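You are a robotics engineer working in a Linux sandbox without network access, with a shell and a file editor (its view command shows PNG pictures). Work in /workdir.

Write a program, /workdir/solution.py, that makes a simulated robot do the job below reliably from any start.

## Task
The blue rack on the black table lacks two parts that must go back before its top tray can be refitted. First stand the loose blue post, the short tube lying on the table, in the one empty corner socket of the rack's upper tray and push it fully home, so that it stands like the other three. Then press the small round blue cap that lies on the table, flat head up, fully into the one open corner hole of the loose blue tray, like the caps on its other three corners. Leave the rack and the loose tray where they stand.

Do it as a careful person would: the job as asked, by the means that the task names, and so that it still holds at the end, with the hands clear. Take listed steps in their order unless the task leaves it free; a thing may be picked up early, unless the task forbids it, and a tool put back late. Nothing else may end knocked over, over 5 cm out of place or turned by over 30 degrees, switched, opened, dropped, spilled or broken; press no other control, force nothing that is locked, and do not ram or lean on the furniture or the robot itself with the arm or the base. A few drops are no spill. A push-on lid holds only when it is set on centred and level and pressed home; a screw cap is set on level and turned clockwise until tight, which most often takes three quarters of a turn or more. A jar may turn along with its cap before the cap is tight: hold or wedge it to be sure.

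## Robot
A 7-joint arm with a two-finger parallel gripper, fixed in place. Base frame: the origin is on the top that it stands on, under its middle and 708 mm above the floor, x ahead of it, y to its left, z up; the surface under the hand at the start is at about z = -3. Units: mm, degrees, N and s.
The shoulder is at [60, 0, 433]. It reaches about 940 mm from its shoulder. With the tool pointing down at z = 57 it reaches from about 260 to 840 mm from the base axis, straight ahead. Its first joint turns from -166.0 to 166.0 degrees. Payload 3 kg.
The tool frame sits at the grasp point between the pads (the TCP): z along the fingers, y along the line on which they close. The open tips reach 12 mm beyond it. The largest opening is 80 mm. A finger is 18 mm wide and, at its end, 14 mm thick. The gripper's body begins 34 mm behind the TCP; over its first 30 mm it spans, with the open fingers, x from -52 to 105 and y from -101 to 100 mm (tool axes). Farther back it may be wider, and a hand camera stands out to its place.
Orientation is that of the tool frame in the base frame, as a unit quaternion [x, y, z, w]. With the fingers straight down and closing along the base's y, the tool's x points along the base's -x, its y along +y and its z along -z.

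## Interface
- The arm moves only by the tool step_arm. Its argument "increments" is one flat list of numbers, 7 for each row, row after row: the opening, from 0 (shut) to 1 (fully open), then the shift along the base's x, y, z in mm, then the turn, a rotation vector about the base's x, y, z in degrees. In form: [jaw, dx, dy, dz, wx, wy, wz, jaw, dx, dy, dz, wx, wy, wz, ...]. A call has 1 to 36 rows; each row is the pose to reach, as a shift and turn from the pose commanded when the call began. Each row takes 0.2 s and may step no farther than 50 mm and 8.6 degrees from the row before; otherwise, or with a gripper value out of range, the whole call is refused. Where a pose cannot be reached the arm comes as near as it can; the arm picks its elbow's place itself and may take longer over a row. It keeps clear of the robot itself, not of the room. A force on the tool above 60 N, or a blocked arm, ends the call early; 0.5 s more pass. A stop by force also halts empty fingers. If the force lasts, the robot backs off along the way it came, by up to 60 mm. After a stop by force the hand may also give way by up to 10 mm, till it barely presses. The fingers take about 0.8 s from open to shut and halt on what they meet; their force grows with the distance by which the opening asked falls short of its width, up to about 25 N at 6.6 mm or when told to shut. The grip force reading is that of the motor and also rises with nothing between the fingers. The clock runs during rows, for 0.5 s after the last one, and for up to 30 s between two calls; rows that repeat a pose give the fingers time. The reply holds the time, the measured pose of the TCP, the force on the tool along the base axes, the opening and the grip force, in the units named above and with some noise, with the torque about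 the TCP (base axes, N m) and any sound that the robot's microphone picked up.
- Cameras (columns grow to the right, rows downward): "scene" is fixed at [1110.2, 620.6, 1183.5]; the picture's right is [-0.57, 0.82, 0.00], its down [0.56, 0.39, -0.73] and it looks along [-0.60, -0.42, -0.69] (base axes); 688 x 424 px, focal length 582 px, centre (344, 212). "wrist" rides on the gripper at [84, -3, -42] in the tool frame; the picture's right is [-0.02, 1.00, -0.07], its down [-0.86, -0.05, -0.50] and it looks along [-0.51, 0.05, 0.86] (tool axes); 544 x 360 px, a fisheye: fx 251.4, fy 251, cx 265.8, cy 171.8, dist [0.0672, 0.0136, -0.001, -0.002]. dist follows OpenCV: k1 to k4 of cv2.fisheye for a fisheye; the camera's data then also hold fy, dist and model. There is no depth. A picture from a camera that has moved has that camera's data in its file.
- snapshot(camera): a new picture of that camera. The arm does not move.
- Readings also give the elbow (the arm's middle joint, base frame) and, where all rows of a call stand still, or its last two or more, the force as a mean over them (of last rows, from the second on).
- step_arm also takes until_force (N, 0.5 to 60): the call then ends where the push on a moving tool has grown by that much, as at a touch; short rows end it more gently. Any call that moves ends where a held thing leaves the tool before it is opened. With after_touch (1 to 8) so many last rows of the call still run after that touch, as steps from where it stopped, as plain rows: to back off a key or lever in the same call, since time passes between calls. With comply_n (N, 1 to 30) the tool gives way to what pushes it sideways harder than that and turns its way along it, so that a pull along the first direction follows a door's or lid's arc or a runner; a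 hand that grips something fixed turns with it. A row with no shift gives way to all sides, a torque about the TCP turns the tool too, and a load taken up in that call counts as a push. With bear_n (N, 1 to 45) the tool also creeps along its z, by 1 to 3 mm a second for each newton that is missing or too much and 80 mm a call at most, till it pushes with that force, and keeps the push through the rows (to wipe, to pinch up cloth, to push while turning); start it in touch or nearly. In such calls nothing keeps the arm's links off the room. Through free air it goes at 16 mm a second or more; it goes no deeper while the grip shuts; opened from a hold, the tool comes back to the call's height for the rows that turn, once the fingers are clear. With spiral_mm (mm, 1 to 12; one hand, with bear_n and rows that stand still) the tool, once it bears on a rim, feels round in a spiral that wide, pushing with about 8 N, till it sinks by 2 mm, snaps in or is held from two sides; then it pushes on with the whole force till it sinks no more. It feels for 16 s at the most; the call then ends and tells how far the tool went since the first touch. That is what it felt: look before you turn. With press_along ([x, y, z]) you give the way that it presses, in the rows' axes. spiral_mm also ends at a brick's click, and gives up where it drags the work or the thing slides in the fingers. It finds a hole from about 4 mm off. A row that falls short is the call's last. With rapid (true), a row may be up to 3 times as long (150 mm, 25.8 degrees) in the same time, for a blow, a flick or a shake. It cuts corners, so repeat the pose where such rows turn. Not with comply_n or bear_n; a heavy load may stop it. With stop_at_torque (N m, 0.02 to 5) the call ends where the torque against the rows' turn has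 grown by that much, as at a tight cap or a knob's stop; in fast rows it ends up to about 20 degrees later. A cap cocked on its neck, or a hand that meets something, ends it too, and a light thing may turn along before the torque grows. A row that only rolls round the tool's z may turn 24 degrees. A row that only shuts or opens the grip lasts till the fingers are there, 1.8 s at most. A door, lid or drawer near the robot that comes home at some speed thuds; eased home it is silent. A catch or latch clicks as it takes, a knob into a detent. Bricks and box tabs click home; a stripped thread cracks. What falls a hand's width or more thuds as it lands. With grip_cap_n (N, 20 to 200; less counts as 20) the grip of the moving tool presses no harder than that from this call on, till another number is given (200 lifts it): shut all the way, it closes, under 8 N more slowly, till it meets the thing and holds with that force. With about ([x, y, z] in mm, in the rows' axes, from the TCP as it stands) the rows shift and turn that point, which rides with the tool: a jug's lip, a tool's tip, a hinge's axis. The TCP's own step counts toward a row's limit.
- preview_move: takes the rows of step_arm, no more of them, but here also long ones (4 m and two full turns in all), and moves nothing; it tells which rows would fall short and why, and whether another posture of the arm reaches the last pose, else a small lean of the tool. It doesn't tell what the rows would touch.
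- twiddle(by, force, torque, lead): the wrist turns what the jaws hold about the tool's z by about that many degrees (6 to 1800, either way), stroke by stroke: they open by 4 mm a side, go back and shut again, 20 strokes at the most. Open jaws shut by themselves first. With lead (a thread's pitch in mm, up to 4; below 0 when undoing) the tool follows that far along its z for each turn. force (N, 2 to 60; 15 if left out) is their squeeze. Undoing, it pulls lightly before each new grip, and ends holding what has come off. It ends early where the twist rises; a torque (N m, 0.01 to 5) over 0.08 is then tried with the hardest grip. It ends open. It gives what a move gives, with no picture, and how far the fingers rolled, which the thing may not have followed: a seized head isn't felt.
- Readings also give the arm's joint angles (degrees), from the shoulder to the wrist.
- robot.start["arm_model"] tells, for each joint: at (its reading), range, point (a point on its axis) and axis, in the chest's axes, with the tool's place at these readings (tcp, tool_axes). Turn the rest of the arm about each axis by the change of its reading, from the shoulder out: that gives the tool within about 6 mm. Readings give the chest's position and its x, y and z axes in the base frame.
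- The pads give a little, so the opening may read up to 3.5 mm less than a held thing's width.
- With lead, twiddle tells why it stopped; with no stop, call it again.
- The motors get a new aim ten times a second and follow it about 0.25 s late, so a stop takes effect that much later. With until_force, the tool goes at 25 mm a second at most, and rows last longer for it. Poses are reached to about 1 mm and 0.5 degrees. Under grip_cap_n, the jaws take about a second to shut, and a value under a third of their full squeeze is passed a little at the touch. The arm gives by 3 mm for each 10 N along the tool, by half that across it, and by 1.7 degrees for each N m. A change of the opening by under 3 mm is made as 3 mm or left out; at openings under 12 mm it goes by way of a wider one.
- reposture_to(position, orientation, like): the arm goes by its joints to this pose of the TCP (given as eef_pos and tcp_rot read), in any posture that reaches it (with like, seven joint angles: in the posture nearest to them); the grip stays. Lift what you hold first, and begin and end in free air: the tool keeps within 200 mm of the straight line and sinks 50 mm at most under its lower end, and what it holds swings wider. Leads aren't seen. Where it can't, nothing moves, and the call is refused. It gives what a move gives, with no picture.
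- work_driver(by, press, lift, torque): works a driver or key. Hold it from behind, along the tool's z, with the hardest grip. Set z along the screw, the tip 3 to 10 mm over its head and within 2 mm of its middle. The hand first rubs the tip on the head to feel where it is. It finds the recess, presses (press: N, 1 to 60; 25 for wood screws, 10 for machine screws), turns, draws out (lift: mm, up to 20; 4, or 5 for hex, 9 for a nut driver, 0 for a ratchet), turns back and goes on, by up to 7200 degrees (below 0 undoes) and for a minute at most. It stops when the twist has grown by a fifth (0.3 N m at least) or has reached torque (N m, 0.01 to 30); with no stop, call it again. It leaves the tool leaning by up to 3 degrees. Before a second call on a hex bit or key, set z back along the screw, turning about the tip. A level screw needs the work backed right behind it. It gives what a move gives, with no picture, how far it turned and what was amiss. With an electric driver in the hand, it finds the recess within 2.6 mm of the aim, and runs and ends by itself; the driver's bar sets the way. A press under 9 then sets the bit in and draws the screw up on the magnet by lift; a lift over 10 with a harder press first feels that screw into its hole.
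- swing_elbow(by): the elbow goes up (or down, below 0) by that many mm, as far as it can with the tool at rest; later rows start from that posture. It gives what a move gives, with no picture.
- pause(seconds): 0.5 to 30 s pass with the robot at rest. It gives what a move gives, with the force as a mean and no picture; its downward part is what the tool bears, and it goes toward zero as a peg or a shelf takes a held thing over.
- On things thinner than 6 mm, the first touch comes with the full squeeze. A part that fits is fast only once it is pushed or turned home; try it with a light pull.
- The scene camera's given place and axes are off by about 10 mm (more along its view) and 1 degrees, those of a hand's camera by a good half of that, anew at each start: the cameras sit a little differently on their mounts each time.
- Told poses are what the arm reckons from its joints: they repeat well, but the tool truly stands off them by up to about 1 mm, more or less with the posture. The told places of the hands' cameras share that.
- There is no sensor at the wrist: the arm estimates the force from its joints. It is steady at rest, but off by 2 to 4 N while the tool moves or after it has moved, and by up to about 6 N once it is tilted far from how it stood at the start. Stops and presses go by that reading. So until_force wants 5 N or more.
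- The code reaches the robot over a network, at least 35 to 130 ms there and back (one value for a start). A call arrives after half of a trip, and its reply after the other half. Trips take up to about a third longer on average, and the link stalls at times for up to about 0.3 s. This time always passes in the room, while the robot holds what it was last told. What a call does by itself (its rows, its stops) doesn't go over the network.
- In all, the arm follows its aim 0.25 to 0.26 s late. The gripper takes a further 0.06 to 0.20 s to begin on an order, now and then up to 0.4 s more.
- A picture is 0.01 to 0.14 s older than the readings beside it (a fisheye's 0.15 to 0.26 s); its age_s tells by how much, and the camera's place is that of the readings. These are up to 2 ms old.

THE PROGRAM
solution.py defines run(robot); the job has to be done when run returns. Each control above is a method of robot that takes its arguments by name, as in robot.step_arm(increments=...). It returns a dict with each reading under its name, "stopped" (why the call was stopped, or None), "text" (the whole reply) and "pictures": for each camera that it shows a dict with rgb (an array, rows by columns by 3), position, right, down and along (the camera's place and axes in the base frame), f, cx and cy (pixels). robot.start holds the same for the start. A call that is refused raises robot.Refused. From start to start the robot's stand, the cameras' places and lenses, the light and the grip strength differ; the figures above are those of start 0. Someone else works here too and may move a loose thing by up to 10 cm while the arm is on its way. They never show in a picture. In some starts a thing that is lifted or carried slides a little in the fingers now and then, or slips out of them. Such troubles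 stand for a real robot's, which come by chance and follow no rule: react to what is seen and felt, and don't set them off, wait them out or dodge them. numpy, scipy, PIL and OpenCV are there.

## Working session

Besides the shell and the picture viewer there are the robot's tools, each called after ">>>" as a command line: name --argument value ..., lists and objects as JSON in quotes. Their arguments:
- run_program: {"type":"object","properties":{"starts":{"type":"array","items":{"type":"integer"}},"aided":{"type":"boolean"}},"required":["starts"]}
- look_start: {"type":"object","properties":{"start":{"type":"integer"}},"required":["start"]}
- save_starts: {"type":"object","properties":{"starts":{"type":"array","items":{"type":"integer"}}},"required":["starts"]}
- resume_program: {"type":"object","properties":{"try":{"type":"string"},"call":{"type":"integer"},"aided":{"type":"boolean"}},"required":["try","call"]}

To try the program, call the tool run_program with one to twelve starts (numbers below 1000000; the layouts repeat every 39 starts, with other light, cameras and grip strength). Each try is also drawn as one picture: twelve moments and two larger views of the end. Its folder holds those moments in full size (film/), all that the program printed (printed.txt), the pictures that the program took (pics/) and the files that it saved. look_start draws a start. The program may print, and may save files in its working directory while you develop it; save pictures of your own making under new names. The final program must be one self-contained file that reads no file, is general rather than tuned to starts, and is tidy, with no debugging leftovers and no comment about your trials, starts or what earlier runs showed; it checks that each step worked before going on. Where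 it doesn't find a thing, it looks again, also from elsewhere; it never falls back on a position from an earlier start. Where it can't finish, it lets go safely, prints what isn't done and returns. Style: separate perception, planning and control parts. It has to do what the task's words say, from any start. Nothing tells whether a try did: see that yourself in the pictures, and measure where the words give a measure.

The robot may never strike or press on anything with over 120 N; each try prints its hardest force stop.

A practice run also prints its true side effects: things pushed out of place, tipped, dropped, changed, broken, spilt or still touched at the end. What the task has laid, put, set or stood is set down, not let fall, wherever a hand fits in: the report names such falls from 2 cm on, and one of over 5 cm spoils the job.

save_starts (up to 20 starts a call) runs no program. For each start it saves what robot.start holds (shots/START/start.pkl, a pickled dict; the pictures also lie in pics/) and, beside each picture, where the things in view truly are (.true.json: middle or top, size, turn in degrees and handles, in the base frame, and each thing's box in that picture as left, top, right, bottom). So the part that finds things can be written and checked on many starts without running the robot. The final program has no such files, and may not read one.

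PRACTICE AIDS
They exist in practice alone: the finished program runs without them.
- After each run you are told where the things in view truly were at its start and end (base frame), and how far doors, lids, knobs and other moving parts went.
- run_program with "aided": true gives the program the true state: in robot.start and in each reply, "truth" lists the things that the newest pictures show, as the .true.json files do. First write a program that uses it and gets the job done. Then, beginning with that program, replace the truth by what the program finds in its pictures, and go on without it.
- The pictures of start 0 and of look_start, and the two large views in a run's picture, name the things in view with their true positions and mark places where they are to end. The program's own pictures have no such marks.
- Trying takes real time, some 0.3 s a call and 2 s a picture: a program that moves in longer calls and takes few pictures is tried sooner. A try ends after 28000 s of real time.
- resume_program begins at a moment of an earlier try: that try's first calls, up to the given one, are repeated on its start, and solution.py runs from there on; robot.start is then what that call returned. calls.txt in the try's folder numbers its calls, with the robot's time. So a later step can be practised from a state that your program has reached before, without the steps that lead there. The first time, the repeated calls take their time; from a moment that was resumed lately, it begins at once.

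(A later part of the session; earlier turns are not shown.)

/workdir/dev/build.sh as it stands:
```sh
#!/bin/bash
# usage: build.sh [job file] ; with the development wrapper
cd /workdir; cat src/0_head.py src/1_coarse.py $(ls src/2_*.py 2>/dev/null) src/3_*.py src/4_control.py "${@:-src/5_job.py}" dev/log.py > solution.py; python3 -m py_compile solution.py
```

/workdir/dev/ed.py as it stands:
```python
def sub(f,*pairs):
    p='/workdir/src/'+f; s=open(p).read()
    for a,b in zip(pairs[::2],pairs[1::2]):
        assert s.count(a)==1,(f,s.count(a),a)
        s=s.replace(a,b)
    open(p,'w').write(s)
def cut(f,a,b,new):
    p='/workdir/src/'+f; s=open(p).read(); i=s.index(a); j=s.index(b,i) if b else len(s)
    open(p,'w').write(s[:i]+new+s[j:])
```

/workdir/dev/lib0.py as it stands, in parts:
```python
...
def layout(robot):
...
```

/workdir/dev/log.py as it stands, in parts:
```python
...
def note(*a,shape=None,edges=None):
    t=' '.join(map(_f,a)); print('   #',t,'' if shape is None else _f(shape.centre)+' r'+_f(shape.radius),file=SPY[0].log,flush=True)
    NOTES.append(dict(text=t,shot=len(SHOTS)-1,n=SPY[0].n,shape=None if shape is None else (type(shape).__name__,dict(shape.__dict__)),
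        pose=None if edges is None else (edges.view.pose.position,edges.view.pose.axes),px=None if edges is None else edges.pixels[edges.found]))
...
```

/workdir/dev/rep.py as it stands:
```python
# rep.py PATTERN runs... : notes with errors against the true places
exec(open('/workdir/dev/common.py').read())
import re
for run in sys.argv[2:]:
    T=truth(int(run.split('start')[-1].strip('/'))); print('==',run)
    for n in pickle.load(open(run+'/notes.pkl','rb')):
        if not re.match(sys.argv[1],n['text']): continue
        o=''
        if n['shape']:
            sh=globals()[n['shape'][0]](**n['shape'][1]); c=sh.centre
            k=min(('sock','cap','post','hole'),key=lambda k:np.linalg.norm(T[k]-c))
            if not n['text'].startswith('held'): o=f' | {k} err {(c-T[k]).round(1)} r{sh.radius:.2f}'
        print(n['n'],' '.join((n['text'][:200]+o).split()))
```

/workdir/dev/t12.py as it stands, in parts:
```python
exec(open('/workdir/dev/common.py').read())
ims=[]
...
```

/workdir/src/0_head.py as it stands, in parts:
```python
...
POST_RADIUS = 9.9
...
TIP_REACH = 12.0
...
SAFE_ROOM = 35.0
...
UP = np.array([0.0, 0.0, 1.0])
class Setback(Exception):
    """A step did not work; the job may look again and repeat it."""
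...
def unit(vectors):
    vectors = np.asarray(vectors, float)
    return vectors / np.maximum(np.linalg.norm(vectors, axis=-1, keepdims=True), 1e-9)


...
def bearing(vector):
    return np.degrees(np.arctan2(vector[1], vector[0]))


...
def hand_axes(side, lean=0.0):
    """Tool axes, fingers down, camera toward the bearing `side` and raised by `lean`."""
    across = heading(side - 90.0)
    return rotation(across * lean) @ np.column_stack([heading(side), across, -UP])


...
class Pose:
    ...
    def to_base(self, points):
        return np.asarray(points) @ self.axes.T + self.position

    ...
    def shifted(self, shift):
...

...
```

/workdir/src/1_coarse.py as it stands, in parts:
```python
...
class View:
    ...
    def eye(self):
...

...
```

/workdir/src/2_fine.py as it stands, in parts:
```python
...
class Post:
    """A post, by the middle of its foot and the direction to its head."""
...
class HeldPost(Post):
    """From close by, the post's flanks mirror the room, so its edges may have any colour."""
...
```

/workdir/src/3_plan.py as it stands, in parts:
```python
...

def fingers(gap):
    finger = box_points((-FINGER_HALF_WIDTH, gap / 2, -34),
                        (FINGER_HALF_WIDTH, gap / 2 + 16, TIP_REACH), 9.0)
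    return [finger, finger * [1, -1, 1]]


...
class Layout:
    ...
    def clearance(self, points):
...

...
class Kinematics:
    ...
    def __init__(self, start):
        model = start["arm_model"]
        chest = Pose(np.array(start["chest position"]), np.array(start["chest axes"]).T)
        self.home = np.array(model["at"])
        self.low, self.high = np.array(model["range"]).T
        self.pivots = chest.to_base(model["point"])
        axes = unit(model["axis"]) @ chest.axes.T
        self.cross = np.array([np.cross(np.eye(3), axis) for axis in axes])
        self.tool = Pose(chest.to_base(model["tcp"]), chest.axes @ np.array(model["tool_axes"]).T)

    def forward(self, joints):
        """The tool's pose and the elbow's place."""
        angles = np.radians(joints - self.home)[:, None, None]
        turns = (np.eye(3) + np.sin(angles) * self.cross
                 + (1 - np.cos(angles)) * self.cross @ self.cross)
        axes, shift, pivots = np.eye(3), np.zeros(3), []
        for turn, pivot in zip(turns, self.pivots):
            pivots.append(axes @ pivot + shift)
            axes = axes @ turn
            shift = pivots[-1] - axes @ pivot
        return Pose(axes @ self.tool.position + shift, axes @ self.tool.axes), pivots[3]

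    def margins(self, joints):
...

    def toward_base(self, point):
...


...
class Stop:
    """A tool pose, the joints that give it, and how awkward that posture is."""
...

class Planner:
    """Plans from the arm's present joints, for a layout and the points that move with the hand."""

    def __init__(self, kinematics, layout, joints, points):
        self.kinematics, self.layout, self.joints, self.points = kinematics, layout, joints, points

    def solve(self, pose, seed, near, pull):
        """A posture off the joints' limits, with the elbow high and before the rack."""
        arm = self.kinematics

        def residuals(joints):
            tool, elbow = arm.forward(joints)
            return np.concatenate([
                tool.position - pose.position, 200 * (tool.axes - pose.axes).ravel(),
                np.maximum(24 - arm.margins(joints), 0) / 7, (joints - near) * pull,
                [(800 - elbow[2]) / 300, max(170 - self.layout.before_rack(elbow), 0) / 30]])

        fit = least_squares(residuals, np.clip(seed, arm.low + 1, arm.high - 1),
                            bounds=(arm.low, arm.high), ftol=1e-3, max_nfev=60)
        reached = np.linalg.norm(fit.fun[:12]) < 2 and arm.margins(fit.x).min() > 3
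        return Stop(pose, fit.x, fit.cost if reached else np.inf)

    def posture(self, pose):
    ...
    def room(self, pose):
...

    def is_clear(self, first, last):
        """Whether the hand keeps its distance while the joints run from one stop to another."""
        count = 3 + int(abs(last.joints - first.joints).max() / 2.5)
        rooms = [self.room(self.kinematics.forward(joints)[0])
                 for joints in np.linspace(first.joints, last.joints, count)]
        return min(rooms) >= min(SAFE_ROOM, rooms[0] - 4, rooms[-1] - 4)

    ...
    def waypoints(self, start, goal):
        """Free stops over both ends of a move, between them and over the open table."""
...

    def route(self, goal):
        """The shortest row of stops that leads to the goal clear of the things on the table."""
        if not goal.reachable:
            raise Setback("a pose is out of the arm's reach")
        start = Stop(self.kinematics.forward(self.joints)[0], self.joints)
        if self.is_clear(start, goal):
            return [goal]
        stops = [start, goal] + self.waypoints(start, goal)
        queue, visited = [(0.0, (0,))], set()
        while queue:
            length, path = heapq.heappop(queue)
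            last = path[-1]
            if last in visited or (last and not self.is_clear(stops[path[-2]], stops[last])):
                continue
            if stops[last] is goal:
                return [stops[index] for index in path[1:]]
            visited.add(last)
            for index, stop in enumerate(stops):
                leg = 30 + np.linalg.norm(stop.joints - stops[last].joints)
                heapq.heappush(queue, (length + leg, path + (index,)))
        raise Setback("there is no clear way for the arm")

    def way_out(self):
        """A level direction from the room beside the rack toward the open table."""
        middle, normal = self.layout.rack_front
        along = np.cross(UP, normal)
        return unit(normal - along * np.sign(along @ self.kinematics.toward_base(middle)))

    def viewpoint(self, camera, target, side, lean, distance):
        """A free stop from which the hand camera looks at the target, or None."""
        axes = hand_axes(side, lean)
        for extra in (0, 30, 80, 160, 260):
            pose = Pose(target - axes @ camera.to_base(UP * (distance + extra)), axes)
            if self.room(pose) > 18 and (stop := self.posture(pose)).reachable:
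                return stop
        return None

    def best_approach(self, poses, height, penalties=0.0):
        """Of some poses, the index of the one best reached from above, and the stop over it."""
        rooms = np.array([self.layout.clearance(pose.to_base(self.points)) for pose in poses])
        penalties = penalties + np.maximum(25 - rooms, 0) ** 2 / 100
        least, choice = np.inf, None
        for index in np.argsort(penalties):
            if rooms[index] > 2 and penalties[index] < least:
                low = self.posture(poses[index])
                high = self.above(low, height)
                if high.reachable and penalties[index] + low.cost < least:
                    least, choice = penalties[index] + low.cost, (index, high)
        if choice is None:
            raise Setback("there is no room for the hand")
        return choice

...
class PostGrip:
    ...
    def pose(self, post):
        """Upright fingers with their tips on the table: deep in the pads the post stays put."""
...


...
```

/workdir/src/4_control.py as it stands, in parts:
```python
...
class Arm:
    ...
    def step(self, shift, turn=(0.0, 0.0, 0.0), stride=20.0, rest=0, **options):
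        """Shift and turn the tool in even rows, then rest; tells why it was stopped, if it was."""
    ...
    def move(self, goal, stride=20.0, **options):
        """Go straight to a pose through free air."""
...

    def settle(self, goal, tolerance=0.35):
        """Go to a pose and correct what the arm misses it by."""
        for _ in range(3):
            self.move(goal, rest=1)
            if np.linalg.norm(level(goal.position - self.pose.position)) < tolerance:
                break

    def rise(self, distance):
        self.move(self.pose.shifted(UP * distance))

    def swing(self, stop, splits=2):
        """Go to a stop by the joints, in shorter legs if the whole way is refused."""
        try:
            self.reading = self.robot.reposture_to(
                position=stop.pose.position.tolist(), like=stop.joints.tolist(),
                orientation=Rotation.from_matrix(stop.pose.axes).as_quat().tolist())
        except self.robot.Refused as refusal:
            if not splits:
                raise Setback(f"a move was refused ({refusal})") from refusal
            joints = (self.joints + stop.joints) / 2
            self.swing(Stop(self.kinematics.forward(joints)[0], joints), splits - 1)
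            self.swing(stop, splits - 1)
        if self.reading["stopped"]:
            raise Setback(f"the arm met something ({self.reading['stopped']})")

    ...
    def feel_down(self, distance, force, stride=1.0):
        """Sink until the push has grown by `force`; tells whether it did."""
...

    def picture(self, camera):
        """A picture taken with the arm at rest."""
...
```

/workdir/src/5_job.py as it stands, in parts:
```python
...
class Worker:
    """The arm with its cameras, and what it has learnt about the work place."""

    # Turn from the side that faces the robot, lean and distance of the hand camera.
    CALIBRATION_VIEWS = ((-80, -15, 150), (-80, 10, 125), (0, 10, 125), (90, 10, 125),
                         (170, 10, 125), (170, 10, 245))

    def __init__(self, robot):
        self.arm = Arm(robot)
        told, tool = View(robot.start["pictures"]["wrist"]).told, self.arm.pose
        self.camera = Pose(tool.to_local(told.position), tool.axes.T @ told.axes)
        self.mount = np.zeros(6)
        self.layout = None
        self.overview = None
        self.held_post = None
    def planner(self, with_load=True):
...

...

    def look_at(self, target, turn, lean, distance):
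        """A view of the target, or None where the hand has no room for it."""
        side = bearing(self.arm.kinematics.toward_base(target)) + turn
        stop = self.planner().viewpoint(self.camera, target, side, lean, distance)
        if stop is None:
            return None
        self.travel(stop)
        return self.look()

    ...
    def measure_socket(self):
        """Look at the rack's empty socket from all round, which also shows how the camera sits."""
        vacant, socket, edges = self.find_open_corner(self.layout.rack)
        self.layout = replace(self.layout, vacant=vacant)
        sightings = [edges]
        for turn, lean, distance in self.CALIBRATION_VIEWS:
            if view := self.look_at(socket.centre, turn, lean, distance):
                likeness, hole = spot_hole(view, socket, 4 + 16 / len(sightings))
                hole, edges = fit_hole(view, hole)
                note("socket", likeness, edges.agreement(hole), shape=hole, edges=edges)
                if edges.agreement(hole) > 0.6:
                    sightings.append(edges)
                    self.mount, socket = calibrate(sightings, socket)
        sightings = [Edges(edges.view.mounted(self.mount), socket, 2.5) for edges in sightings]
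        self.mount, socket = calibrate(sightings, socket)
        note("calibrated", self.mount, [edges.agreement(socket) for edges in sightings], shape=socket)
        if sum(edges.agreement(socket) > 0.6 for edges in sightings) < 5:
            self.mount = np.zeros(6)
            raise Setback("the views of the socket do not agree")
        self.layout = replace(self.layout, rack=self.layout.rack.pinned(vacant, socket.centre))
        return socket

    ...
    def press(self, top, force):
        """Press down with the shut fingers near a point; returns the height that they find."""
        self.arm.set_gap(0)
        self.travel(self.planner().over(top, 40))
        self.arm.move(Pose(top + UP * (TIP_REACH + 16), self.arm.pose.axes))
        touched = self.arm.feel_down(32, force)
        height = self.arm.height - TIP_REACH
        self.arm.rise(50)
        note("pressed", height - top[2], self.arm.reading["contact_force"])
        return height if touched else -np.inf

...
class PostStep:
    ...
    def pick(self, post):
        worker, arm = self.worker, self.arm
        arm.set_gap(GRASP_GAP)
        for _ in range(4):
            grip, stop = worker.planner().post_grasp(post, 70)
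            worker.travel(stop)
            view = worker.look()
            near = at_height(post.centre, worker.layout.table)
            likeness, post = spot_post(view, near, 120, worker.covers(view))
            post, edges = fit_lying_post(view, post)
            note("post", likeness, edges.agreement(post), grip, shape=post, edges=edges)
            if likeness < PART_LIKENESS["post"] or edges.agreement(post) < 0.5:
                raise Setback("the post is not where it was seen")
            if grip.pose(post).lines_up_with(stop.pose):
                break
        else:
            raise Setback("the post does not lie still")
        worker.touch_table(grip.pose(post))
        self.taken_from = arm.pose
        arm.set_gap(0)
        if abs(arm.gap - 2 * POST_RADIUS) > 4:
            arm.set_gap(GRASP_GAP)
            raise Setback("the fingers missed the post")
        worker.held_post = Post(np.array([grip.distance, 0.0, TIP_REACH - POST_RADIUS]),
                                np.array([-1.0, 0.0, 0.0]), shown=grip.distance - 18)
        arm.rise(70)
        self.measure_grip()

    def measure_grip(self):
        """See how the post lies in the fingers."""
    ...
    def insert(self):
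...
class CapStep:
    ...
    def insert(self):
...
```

View /workdir/pics/v.png

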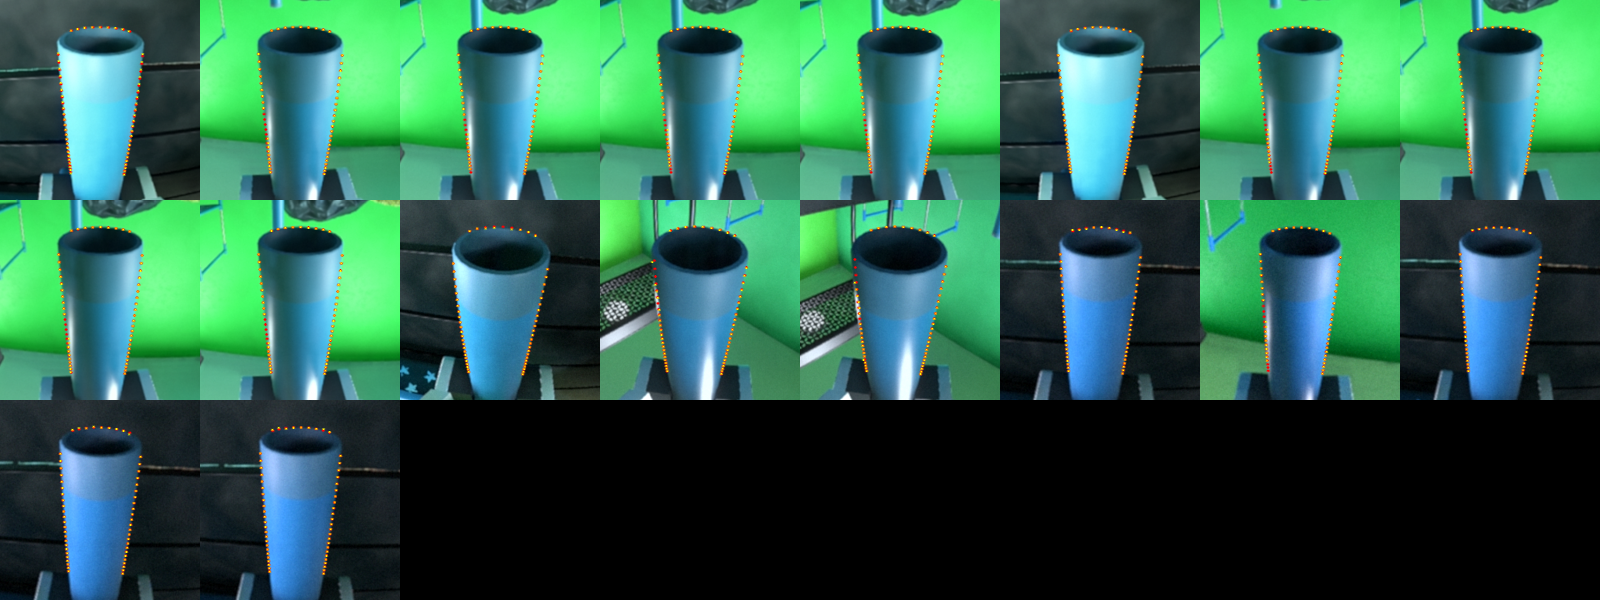

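```bash
cd /workdir && python3 - <<'EOF'
import sys; sys.path.insert(0,'/workdir/dev')
from ed import *
sub('3_plan.py','''        """The tool's pose and the elbow's place."""''','''        """The tool's pose, the elbow's place and three points across the wrist."""''',
'''        axes = unit(model["axis"]) @ chest.axes.T
        self.cross = np.array([np.cross(np.eye(3), axis) for axis in axes])''','''        self.axes = unit(model["axis"]) @ chest.axes.T
        self.cross = np.array([np.cross(np.eye(3), axis) for axis in self.axes])''',
'''        axes, shift, pivots = np.eye(3), np.zeros(3), []
        for turn, pivot in zip(turns, self.pivots):
            pivots.append(axes @ pivot + shift)
            axes = axes @ turn
            shift = pivots[-1] - axes @ pivot
        return Pose(axes @ self.tool.position + shift, axes @ self.tool.axes), pivots[3]
''','''        links = [Pose(np.zeros(3), np.eye(3))]
        for turn, pivot in zip(turns, self.pivots):
            axes = links[-1].axes @ turn
            links.append(Pose(links[-1].to_base(pivot) - axes @ pivot, axes))
        tool = Pose(links[7].to_base(self.tool.position), links[7].axes @ self.tool.axes)
        wrist = self.pivots[5] + np.outer([-70, 0, 70], self.axes[5])
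        return tool, links[3].to_base(self.pivots[3]), links[5].to_base(wrist)
''',
"            tool, elbow = arm.forward(joints)","            tool, elbow, _ = arm.forward(joints)",
'''        reached = np.linalg.norm(fit.fun[:12]) < 2 and arm.margins(fit.x).min() > 3
        return Stop(pose, fit.x, fit.cost if reached else np.inf)
''','''        room = self.wrist_room(arm.forward(fit.x)[2])
        if np.linalg.norm(fit.fun[:12]) > 2 or arm.margins(fit.x).min() < 3 or room < 5:
            return Stop(pose, fit.x, np.inf)
        return Stop(pose, fit.x, fit.cost + tightness(room))
''',
'''    def is_clear(self, first, last):''','''    def wrist_room(self, wrist):
        return self.layout.clearance(wrist) - WRIST_RADIUS

    def is_clear(self, first, last, margin):''',
'''        rooms = [self.room(self.kinematics.forward(joints)[0])
                 for joints in np.linspace(first.joints, last.joints, count)]
        return min(rooms) >= min(SAFE_ROOM, rooms[0] - 4, rooms[-1] - 4)''','''        sweep = map(self.kinematics.forward, np.linspace(first.joints, last.joints, count))
        rooms = [min(self.room(tool), self.wrist_room(wrist)) for tool, _, wrist in sweep]
        return min(rooms) >= min(margin, rooms[0] - 4, rooms[-1] - 4)''',
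'''    def viewpoint(self, camera, target, side, lean, distance):
        """A free stop from which the hand camera looks at the target, or None."""
        axes = hand_axes(side, lean)''','''    def viewpoint(self, camera, target, axes, distance, aside):
        """A free stop from which the hand camera sees the target `aside` (degrees), or None."""
        sight = unit([*np.tan(np.radians(aside)), 1.0])''',"camera.to_base(UP * (distance + extra))","camera.to_base(sight * (distance + extra))",
"penalties + np.maximum(25 - rooms, 0) ** 2 / 100","penalties + tightness(rooms)",
'''class Planner:
''','''def tightness(room):
    return np.maximum(25 - room, 0) ** 2 / 100


class Planner:
''',
'''

def fingers(gap):''','''
WRIST_RADIUS = 58.0


def fingers(gap):''')
s=open('src/3_plan.py').read().replace("28.0)])\n\nWRIST","28.0)])\nWRIST"); open('src/3_plan.py','w').write(s)
cut('3_plan.py','    def route(self, goal):','    def way_out','''    def shortest_way(self, stops, margin):
        """The shortest clear way from the first of some stops to the last, or None."""
        queue, visited = [(0.0, (0,))], set()
        while queue:
            length, path = heapq.heappop(queue)
            last = stops[path[-1]]
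            if path[-1] in visited or (visited and not self.is_clear(stops[path[-2]], last, margin)):
                continue
            if last is stops[-1]:
                return [stops[index] for index in path[1:]]
            visited.add(path[-1])
            for index, stop in enumerate(stops):
                leg = 30 + np.linalg.norm(stop.joints - last.joints)
                heapq.heappush(queue, (length + leg, path + (index,)))
        return None

    def route(self, goal):
        """Stops that lead to the goal clear of the things on the table."""
        if not goal.reachable:
            raise Setback("a pose is out of the arm's reach")
        start = Stop(self.kinematics.forward(self.joints)[0], self.joints)
        if self.is_clear(start, goal, SAFE_ROOM):
            return [goal]
        stops = [start, *self.waypoints(start, goal), goal]
        way = self.shortest_way(stops, SAFE_ROOM) or self.shortest_way(stops, SAFE_ROOM / 2)
        if not way:
            raise Setback("there is no clear way for the arm")
        return way

''')
sub('4_control.py','''        self.move(self.pose.shifted(UP * distance))
''','''        if stopped := self.step(UP * distance):
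            raise Setback(f"the hand met something ({stopped})")
''','''        """Go to a stop by the joints, in shorter legs if the whole way is refused."""''','''        """Go to a stop by the joints; where that is refused, in shorter legs or straight."""''',
'''        except self.robot.Refused as refusal:
            if not splits:
                raise Setback(f"a move was refused ({refusal})") from refusal
            joints = (self.joints + stop.joints) / 2
            self.swing(Stop(self.kinematics.forward(joints)[0], joints), splits - 1)
            self.swing(stop, splits - 1)
''','''        except self.robot.Refused:
            if splits:
                joints = (self.joints + stop.joints) / 2
                self.swing(Stop(self.kinematics.forward(joints)[0], joints), splits - 1)
                self.swing(stop, splits - 1)
            else:
                self.move(stop.pose)
''',"tolerance=0.35","tolerance=0.6")
sub('5_job.py','''    # Turn from the side that faces the robot, lean and distance of the hand camera.
    CALIBRATION_VIEWS = ((-80, -15, 150), (-80, 10, 125), (0, 10, 125), (90, 10, 125),
                         (170, 10, 125), (170, 10, 245))
''','''    # The hand's turn and lean, the camera's distance, and where the target is in the picture.
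    CALIBRATION_VIEWS = ((-80, -15, 150, (0, -22)), (-80, 15, 125, (0, 10)),
                         (0, 15, 135, (-28, 0)), (90, 15, 135, (28, 0)),
                         (170, 10, 125, (0, 8)), (170, -10, 220, (0, -18)))
''','''    def look_at(self, target, turn, lean, distance):
        """A view of the target, or None where the hand has no room for it."""
        side = bearing(self.arm.kinematics.toward_base(target)) + turn
        stop = self.planner().viewpoint(self.camera, target, side, lean, distance)''','''    def look_at(self, target, turn, lean, distance, aside=(0, 0)):
        """A view from `turn` degrees round from the robot's side, or None if there is no room."""
        axes = hand_axes(bearing(self.arm.kinematics.toward_base(target)) + turn, lean)
        stop = self.planner().viewpoint(self.camera, target, axes, distance, aside)''',
'''        for turn, lean, distance in self.CALIBRATION_VIEWS:
            if view := self.look_at(socket.centre, turn, lean, distance):''','''        for viewpoint in self.CALIBRATION_VIEWS:
            if view := self.look_at(socket.centre, *viewpoint):''',
"self.arm.feel_down(32, force)","self.arm.feel_down(26 + force / 3, force)",
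'''        worker.held_post = Post(np.array([grip.distance, 0.0, TIP_REACH - POST_RADIUS]),
                                np.array([-1.0, 0.0, 0.0]), shown=grip.distance - 18)
        arm.rise(70)
        self.measure_grip()
''','''        self.gauge_camera(grip)
        arm.rise(70)

    def gauge_camera(self, grip):
        """While the gripped post lies on the table its depth is known; set the camera's by it."""
        worker = self.worker
        foot = np.array([grip.distance, 0.0, TIP_REACH - POST_RADIUS])
        worker.held_post = HeldPost(foot, np.array([-1.0, 0.0, 0.0]), shown=grip.distance - 18)
        self.measure_grip()
        seen, axes = worker.held_post.foot, worker.camera.axes[:, ::2]
        shift = np.linalg.solve(axes[1:], (foot - seen)[1:])
        note("gauge", shift)
        worker.mount[:3:2] += shift
        worker.held_post.foot = seen + axes @ shift
''')
EOF
dev/build.sh
```

```text
(no output)
```

>>> run_program --starts '[0,18,21]' --aided true

```text
start 0: the program ran to its end; ended at 199 s after 133 calls; force stops 0; side effects: none; picture: runs/015_start0/film.png
truly, at the start (base frame, mm): blue middle tray middle [462.0, -224.0, 200.0], turned -150.0 degrees; blue top tray middle [245.0, 364.0, 32.0], turned -141.0 degrees; blue corner cap middle [415.0, 309.0, 64.0], turned -141.0 degrees; blue corner cap middle [427.0, 139.0, 2.0], turned -141.0 degrees; blue corner cap middle [227.0, 543.0, 64.0], turned -141.0 degrees; blue post middle [313.0, 89.0, 7.0], turned -141.0 degrees
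truly, at the end (base frame, mm): blue middle tray middle [462.0, -224.0, 200.0], turned -151.0 degrees; blue top tray middle [242.0, 366.0, 32.0], turned -142.0 degrees; blue corner cap middle [259.0, 187.0, 64.0], turned -163.0 degrees; blue corner cap middle [412.0, 309.0, 64.0], turned -142.0 degrees; blue corner cap middle [72.0, 422.0, 64.0], turned -142.0 degrees; blue post middle [474.0, -45.0, 116.0], turned -151.0 degrees; blue post middle [303.0, -141.0, 116.0], turned -150.0 degrees; blue post middle [474.0, -45.0, 284.0], turned 26.0 degrees; blue post middle [303.0, -141.0, 284.0], turned -151.0 degrees; blue corner cap middle [226.0, 544.0, 64.0], turned -142.0 degrees; rubber mallet middle [-56.0, 546.0, 24.0], turned -51.0 degrees; short black post middle [234.0, -227.0, 169.0], turned -138.0 degrees; lid middle [-125.0, 363.0, 56.0], turned -161.0 degrees; parts box middle [-125.0, 363.0, 27.0], turned -161.0 degrees
Setback in pressing the cap into the loose tray's open hole: the open hole was not seen clearly.
The post and the cap are home.

start 18: the program ran to its end; ended at 312 s after 194 calls; force stops 0; side effects: none; picture: runs/015_start18/film.png
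truly, at the start (base frame, mm): blue middle tray middle [419.0, -204.0, 199.0], turned -148.0 degrees; blue top tray middle [182.0, 376.0, 31.0], turned -139.0 degrees; blue post middle [581.0, -280.0, 283.0], turned -148.0 degrees; blue post middle [257.0, -128.0, 283.0], turned -148.0 degrees; blue post middle [423.0, -25.0, 115.0], turned -148.0 degrees; long black post middle [192.0, -216.0, 485.0], turned -136.0 degrees; blue post middle [414.0, -383.0, 283.0], turned -148.0 degrees; long black post middle [399.0, -427.0, 485.0], turned -136.0 degrees; blue post middle [581.0, -280.0, 115.0], turned -148.0 degrees; blue post middle [257.0, -128.0, 115.0], turned -148.0 degrees; black middle tray middle [240.0, -375.0, 309.0], turned -136.0 degrees; blue bottom tray middle [419.0, -204.0, 31.0], turned -148.0 degrees; short black post middle [192.0, -216.0, 168.0], turned -136.0 degrees; blue post middle [414.0, -383.0, 115.0], turned -148.0 degrees; short black post middle [399.0, -427.0, 168.0], turned -136.0 degrees
truly, at the end (base frame, mm): blue middle tray middle [419.0, -204.0, 199.0], turned -148.0 degrees; blue top tray middle [179.0, 378.0, 31.0], turned -140.0 degrees; blue corner cap middle [202.0, 200.0, 64.0], turned -170.0 degrees; blue corner cap middle [351.0, 327.0, 64.0], turned -140.0 degrees; blue post middle [423.0, -25.0, 115.0], turned -148.0 degrees; blue corner cap middle [7.0, 428.0, 64.0], turned -140.0 degrees; blue post middle [257.0, -128.0, 115.0], turned -148.0 degrees; blue post middle [423.0, -25.0, 283.0], turned -25.0 degrees; blue corner cap middle [157.0, 555.0, 64.0], turned -140.0 degrees; short black post middle [192.0, -216.0, 168.0], turned -136.0 degrees; lid middle [-190.0, 342.0, 57.0], turned -160.0 degrees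; rubber mallet middle [-112.0, 580.0, 25.0], turned -69.0 degrees; parts box middle [-190.0, 342.0, 27.0], turned -160.0 degrees
Setback in standing the post in the rack's empty socket: there is no clear way for the arm.
Setback in pressing the cap into the loose tray's open hole: the open hole was not seen clearly.
Setback in pressing the cap into the loose tray's open hole: no open corner was found.
Setback in pressing the cap into the loose tray's open hole: the open hole was not seen clearly.
The post and the cap are home.

start 21: the program ran to its end; ended at 240 s after 169 calls; force stops 1, the hardest at 60 N; side effects: none; picture: runs/015_start21/film.png
truly, at the start (base frame, mm): blue middle tray middle [547.0, -290.0, 194.0], turned -148.0 degrees; blue top tray middle [309.0, 290.0, 26.0], turned -139.0 degrees; long black post middle [320.0, -302.0, 480.0], turned -135.0 degrees; blue post middle [385.0, -214.0, 278.0], turned -148.0 degrees; black corner cap middle [320.0, -302.0, 685.0], turned -135.0 degrees; long black post middle [211.0, -410.0, 480.0], turned -135.0 degrees; black middle tray middle [369.0, -462.0, 304.0], turned -135.0 degrees; short black post middle [320.0, -302.0, 163.0], turned -135.0 degrees; black top tray middle [369.0, -462.0, 656.0], turned -135.0 degrees; black corner cap middle [211.0, -410.0, 685.0], turned -135.0 degrees; blue post middle [385.0, -214.0, 110.0], turned -148.0 degrees; long black post middle [528.0, -513.0, 480.0], turned -135.0 degrees; blue post middle [543.0, -469.0, 278.0], turned -148.0 degrees; short black post middle [211.0, -410.0, 163.0], turned -135.0 degrees; blue post middle [552.0, -111.0, 110.0], turned -148.0 degrees; black corner cap middle [528.0, -513.0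, 685.0], turned -135.0 degrees
truly, at the end (base frame, mm): blue middle tray middle [548.0, -289.0, 194.0], turned -148.0 degrees; blue top tray middle [318.0, 283.0, 26.0], turned -139.0 degrees; blue corner cap middle [490.0, 234.0, 59.0], turned -139.0 degrees; blue corner cap middle [499.0, 71.0, -3.0], turned -139.0 degrees; blue post middle [553.0, -110.0, 110.0], turned -149.0 degrees; blue post middle [386.0, -213.0, 110.0], turned -148.0 degrees; blue post middle [553.0, -110.0, 278.0], turned 43.0 degrees; blue post middle [386.0, -213.0, 278.0], turned -148.0 degrees; blue corner cap middle [293.0, 460.0, 59.0], turned -139.0 degrees; short black post middle [321.0, -302.0, 163.0], turned -135.0 degrees; lid middle [-59.0, 272.0, 51.0], turned -135.0 degrees
Setback in pressing the cap into the loose tray's open hole: the open hole was not seen clearly.
Setback in pressing the cap into the loose tray's open hole: the open hole was not seen clearly.
Setback in pressing the cap into the loose tray's open hole: the open hole was not seen clearly.
Setback in pressing the cap into the loose tray's open hole: the open hole was not seen clearly.
Setback in pressing the cap into the loose tray's open hole: the open hole was not seen clearly.
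Not done: pressing the cap into the loose tray's open hole.
```

```bash
cd /workdir; python3 dev/rep.py '(?!socket|shelves|find)' runs/015* | cut -c1-170 | head -120
```

```text
== runs/015_start0
5 darkness [94.38 7.08 0. 0. ]
8 corner 0 0.30 0.90 | sock err [ 3.6 -0.4 0.1] r9.47
26 calibrated [-2.97 -3.1 -1.18 -0.11 0.02 -0.13] [0.68 1.00 1.00 1.00 0.68 0.97 0.90] | sock err [ 0.5 0.3 -0.9] r10.03
30 post 0.81 0.83 PostGrip(headward=([-0.62, 0.79, 0. ]), distance=70.0, skew=0) | post err [0. 0.3 0. ] r9.92
36 held 0.98 HeldPost(foot=([69.58, 0.3 , 3.13]), axis=([-1. , -0. , -0.01]), radius=(9.9), shown=52.0)
36 gauge [-0.24 -1.21]
41 held 0.89 HeldPost(foot=([70.19, 0.03, 2.92]), axis=([-1. , -0. , -0.01]), radius=(9.9), shown=52.0)
44 held 0.89 HeldPost(foot=([69.82, -0.15, 2.75]), axis=([-1. , 0. , -0.01]), radius=(9.9), shown=52.0)
47 peck [-0. 0. 0.] 13.04 [-0.80 -2.10 3.20]
55 pressed 0.90 [0.20 0.80 -1.30]
59 darkness [ 5.72 7.25 61.27 3.57]
60 REFUSED reposture_to it found no way there; nothing moved {'position': [178.0, 191.0, 392.0], 'like': [9.0, -77.0, 38.0, 169.0, 41.0, 93.0, 33.0]}
62 REFUSED reposture_to it found no way there; nothing moved {'position': [178.0, 191.0, 392.0], 'like': [9.0, -77.0, 38.0, 169.0, 41.0, 93.0, 33.0]}
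64 REFUSED reposture_to it found no way there; nothing moved {'position': [178.0, 191.0, 392.0], 'like': [9.0, -77.0, 38.0, 169.0, 41.0, 93.0, 33.0]}
67 corner 2 0.19 0.74 | hole err [ 0.8 -0.6 0.2] r9.46
72 pressed -0.40 [-0.80 0.00 -0.90]
75 hole 0.40 0.55 | hole err [ 1.3 3.3 -0.2] r9.58
75 PRINT Setback in pressing the cap into the loose tray's open hole: the open hole was not seen clearly.
79 darkness [ 5.94 6.34 59.3 3.14]
80 REFUSED reposture_to it found no way there; nothing moved {'position': [178.0, 191.0, 392.0], 'like': [8.0, -77.0, 38.0, 168.0, 42.0, 93.0, 33.0]}
82 REFUSED reposture_to it found no way there; nothing moved {'position': [178.0, 191.0, 392.0], 'like': [8.0, -77.0, 38.0, 168.0, 42.0, 93.0, 33.0]}
84 REFUSED reposture_to it found no way there; nothing moved {'position': [178.0, 191.0, 392.0], 'like': [8.0, -77.0, 38.0, 168.0, 42.0, 93.0, 33.0]}
87 corner 2 0.19 0.74 | hole err [ 0.3 -0.1 0.2] r9.50
92 pressed -0.30 [-0.70 0.00 -1.80]
95 hole 0.40 0.61 | hole err [ 0.4 -0.1 -0.1] r9.67
99 cap 0.82 0.81 | cap err [0.3 0. 0.2] r11.90
113 REFUSED reposture_to it found no way there; nothing moved {'position': [263.0, 186.0, 119.0], 'like': [32.0, 24.0, 24.0, 151.0, 127.0, -12.0, 46.0]}
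119 peck [0. 0. 0.] 6.40 [-0.40 -0.50 -2.30]
130 pressed 0.20 [-0.90 -0.30 -0.60]
133 PRINT The post and the cap are home.
== runs/015_start18
6 darkness [80.45 6.65 0. 0. ]
9 corner 0 0.39 1.00 | sock err [-4.9 -6.8 1. ] r9.78
27 calibrated [ 4.26 -4.55 5.46 -0.12 0.57 -0.1 ] [0.55 0.97 0.81 0.87 0.84 0.97 0.97] | sock err [-0.1 -0. 0.7] r10.06
31 post 0.90 1.00 PostGrip(headward=([-0.67, 0.74, 0. ]), distance=70.0, skew=0) | post err [-0.2 0.7 1. ] r9.90
37 held 0.96 HeldPost(foot=([69.57, 0.51, 2.44]), axis=([-1. , -0. , -0.01]), radius=(9.9), shown=52.0)
37 gauge [-0.5 -0.4]
38 PRINT Setback in standing the post in the rack's empty socket: there is no clear way for the arm.
53 post 0.93 0.98 PostGrip(headward=([-0.67, 0.74, 0. ]), distance=70.0, skew=20) | post err [-0.6 -0.3 1.1] r9.92
59 held 0.93 HeldPost(foot=([65.78, -1.2 , 2.1 ]), axis=([-1. , 0.01, -0. ]), radius=(9.9), shown=52.0)
59 gauge [ 1.2 -0.04]
62 REFUSED reposture_to it found no way there; nothing moved {'position': [358.0, 102.0, 467.0], 'like': [130.0, 77.0, -94.0, 137.0, -11.0, 95.0, 98.0]}
63 REFUSED reposture_to it found no way there; nothing moved {'position': [324.0, 100.0, 45.0], 'like': [81.0, 48.0, -43.0, 147.0, 68.0, 45.0, 100.0]}
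69 held 0.93 HeldPost(foot=([65.52, 0.53, 2.1 ]), axis=([-1. , 0.01, 0. ]), radius=(9.9), shown=52.0)
72 held 0.91 HeldPost(foot=([65.35, 0.55, 2.47]), axis=([-1. , 0. , -0.01]), radius=(9.9), shown=52.0)
74 peck [0. 0. 0.] 13.32 [-0.10 -2.00 1.10]
82 pressed -0.27 [1.20 -2.10 -0.80]
84 REFUSED reposture_to it found no way there; nothing moved {'position': [310.0, 70.0, 418.0], 'like': [140.0, 54.0, -131.0, 149.0, 23.0, 97.0, -38.0]}
86 REFUSED reposture_to it found no way there; nothing moved {'position': [310.0, 70.0, 418.0], 'like': [140.0, 54.0, -131.0, 149.0, 23.0, 97.0, -38.0]}
88 REFUSED reposture_to it found no way there; nothing moved {'position': [310.0, 70.0, 418.0], 'like': [140.0, 54.0, -131.0, 149.0, 23.0, 97.0, -38.0]}
91 darkness [ 4.12 9.1 61.85 3.67]
94 corner 2 0.20 0.74 | hole err [-26.8 2.3 1. ] r10.04
99 pressed 0.20 [-1.20 -1.20 -1.00]
102 hole 0.20 0.13 | hole err [-23.7 8.1 1.2] r9.69
102 PRINT Setback in pressing the cap into the loose tray's open hole: the open hole was not seen clearly.
107 darkness [ 5. 9.4 61.45 4.19]
110 corner 2 0.21 0.52 | hole err [-0.9 25.1 1. ] r10.25
113 corner 2 0.17 0.45 | hole err [-23. -5.4 1. ] r10.00
116 corner 1 0.17 0.48 | hole err [-199.7 200.6 1. ] r9.61
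119 corner 1 0.10 0.35 | hole err [-193.5 248.2 1. ] r9.92
122 corner 0 0.09 0.52 | hole err [-54.9 327.1 1. ] r10.12
125 corner 0 0.10 0.35 | hole err [-24.7 352.1 1. ] r10.03
128 corner 3 0.14 0.32 | cap err [-29.7 148.2 60.6] r9.98
131 corner 3 0.13 0.39 | cap err [ -0.2 182.6 60.6] r10.12
131 PRINT Setback in pressing the cap into the loose tray's open hole: no open corner was found.
134 darkness [ 6.46 10.71 61.56 3.24]
137 corner 2 0.25 0.71 | hole err [-26.5 2. 1. ] r10.03
142 pressed -2.00 [1.00 0.00 -3.30]
145 hole 0.23 0.10 | hole err [-25.9 6.7 -1. ] r9.81
145 PRINT Setback in pressing the cap into the loose tray's open hole: the open hole was not seen clearly.
150 darkness [ 5.47 9.26 62.61 3.09]
153 corner 2 0.17 0.84 | hole err [-0.3 -2. 1. ] r9.54
158 pressed -0.40 [-1.60 -0.90 -0.50]
161 hole 0.23 0.61 | hole err [ 1.6 -1.5 0.6] r9.69
164 cap 0.78 0.78 | cap err [ 0.6 -1. 1. ] r11.81
180 peck [0. 0. 0.] 8.00 [-0.60 1.20 2.60]
191 pressed -0.10 [0.00 -0.60 -1.90]
194 PRINT The post and the cap are home.
== runs/015_start21
6 darkness [16.53 71.24 0. 0. ]
9 corner 1 0.19 0.29 | sock err [-178.5 -106.1 6. ] r9.97
12 corner 1 0.15 0.35 | sock err [-168.6 -80.9 6. ] r9.80
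15 corner 0 0.57 1.00 | sock err [2.2 1.5 6. ] r9.44
33 calibrated [-0.47 -0.98 -4.95 0.33 -0.39 -0.29] [0.87 0.97 0.87 0.97 0.94 0.81 0.52] | sock err [ 0.2 0.5 -1.2] r10.03
39 post 0.95 0.80 PostGrip(headward=([-0.67, 0.74, 0. ]), distance=70.0, skew=0) | post err [0. 0.5 6. ] r9.52
45 held 0.96 HeldPost(foot=([69.16, -0.11, 3.06]), axis=([-1. , 0. , -0.01]), radius=(9.9), shown=52.0)
45 gauge [ 0.09 -1.16]
51 held 0.81 HeldPost(foot=([71.87, 0.4 , 2.83]), axis=([-1. , 0.01, 0.06]), radius=(9.9), shown=52.0)
54 held 0.81 HeldPost(foot=([71.35, 0.18, 2.95]), axis=([-1. , 0.01, 0.05]), radius=(9.9), shown=52.0)
56 peck [-0. 0. 0.] 12.54 [-1.10 0.00 -0.10]
64 pressed 1.45 [-1.00 -0.40 -3.30]
68 darkness [ 6.63 18.73 75.45 3.98]
69 REFUSED reposture_to it found no way there; nothing moved {'position': [315.0, 130.0, 229.0], 'like': [-40.0, -60.0, 81.0, 167.0, 76.0, 71.0, 11.0]}
71 REFUSED reposture_to it found no way there; nothing moved {'position': [315.0, 130.0, 229.0], 'like': [-40.0, -60.0, 81.0, 167.0, 76.0, 71.0, 11.0]}
72 REFUSED reposture_to it found no way there; nothing moved {'position': [311.0, 205.0, 340.0], 'like': [-21.0, -50.0, 53.0, 160.0, 53.0, 74.0, 6.0]}
74 REFUSED reposture_to it found no way there; nothing moved {'position': [315.0, 130.0, 229.0], 'like': [-40.0, -60.0, 81.0, 167.0, 76.0, 71.0, 11.0]}
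77 corner 2 0.30 0.90 | hole err [-0.8 0.4 0.7] r9.46
82 pressed -1.80 [0.00 1.60 -3.10]
85 hole 0.33 0.58 | hole err [ 4.4 -0.9 -1.1] r9.34
85 PRINT Setback in pressing the cap into the loose tray's open hole: the open hole was not seen clearly.
89 darkness [ 6.82 14.66 74.48 4.2 ]
90 REFUSED reposture_to it found no way there; nothing moved {'position': [317.0, 126.0, 229.0], 'like': [-41.0, -61.0, 81.0, 167.0, 76.0, 71.0, 11.0]}
92 REFUSED reposture_to it found no way there; nothing moved {'position': [317.0, 126.0, 229.0], 'like': [-41.0, -61.0, 81.0, 167.0, 76.0, 71.0, 11.0]}
93 REFUSED reposture_to it found no way there; nothing moved {'position': [319.0, 190.0, 320.0], 'like': [-28.0, -50.0, 59.0, 159.0, 55.0, 75.0, 4.0]}
95 REFUSED reposture_to it found no way there; nothing moved {'position': [317.0, 126.0, 229.0], 'like': [-41.0, -61.0, 81.0, 167.0, 76.0, 71.0, 11.0]}
98 corner 2 0.34 0.97 | hole err [ 2. -2.7 0.7] r9.29
103 pressed -0.30 [-0.80 -1.20 -2.40]
106 hole 0.28 0.45 | hole err [4.6 0.5 0.4] r9.70
106 PRINT Setback in pressing the cap into the loose tray's open hole: the open hole was not seen clearly.
110 darkness [ 7.95 13.99 76.19 4.04]
111 REFUSED reposture_to it found no way there; nothing moved {'position': [317.0, 126.0, 229.0], 'like': [-41.0, -59.0, 81.0, 167.0, 75.0, 69.0, 11.0]}
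113 REFUSED reposture_to it found no way there; nothing moved {'position': [317.0, 126.0, 229.0], 'like': [-41.0, -59.0, 81.0, 167.0, 75.0, 69.0, 11.0]}
114 REFUSED reposture_to it found no way there; nothing moved {'position': [319.0, 190.0, 323.0], 'like': [-25.0, -47.0, 56.0, 160.0, 53.0, 73.0, 6.0]}
116 REFUSED reposture_to it found no way there; nothing moved {'position': [317.0, 126.0, 229.0], 'like': [-41.0, -59.0, 81.0, 167.0, 75.0, 69.0, 11.0]}
119 corner 2 0.32 0.97 | hole err [ 2.3 -3. 0.7] r9.41
124 pressed -0.40 [0.40 0.80 -2.30]
127 hole 0.31 0.48 | hole err [ 9. -0.6 0.3] r9.55
127 PRINT Setback in pressing the cap into the loose tray's open hole: the open hole was not seen clearly.
131 darkness [ 7.88 13.49 75.42 1.41]
```

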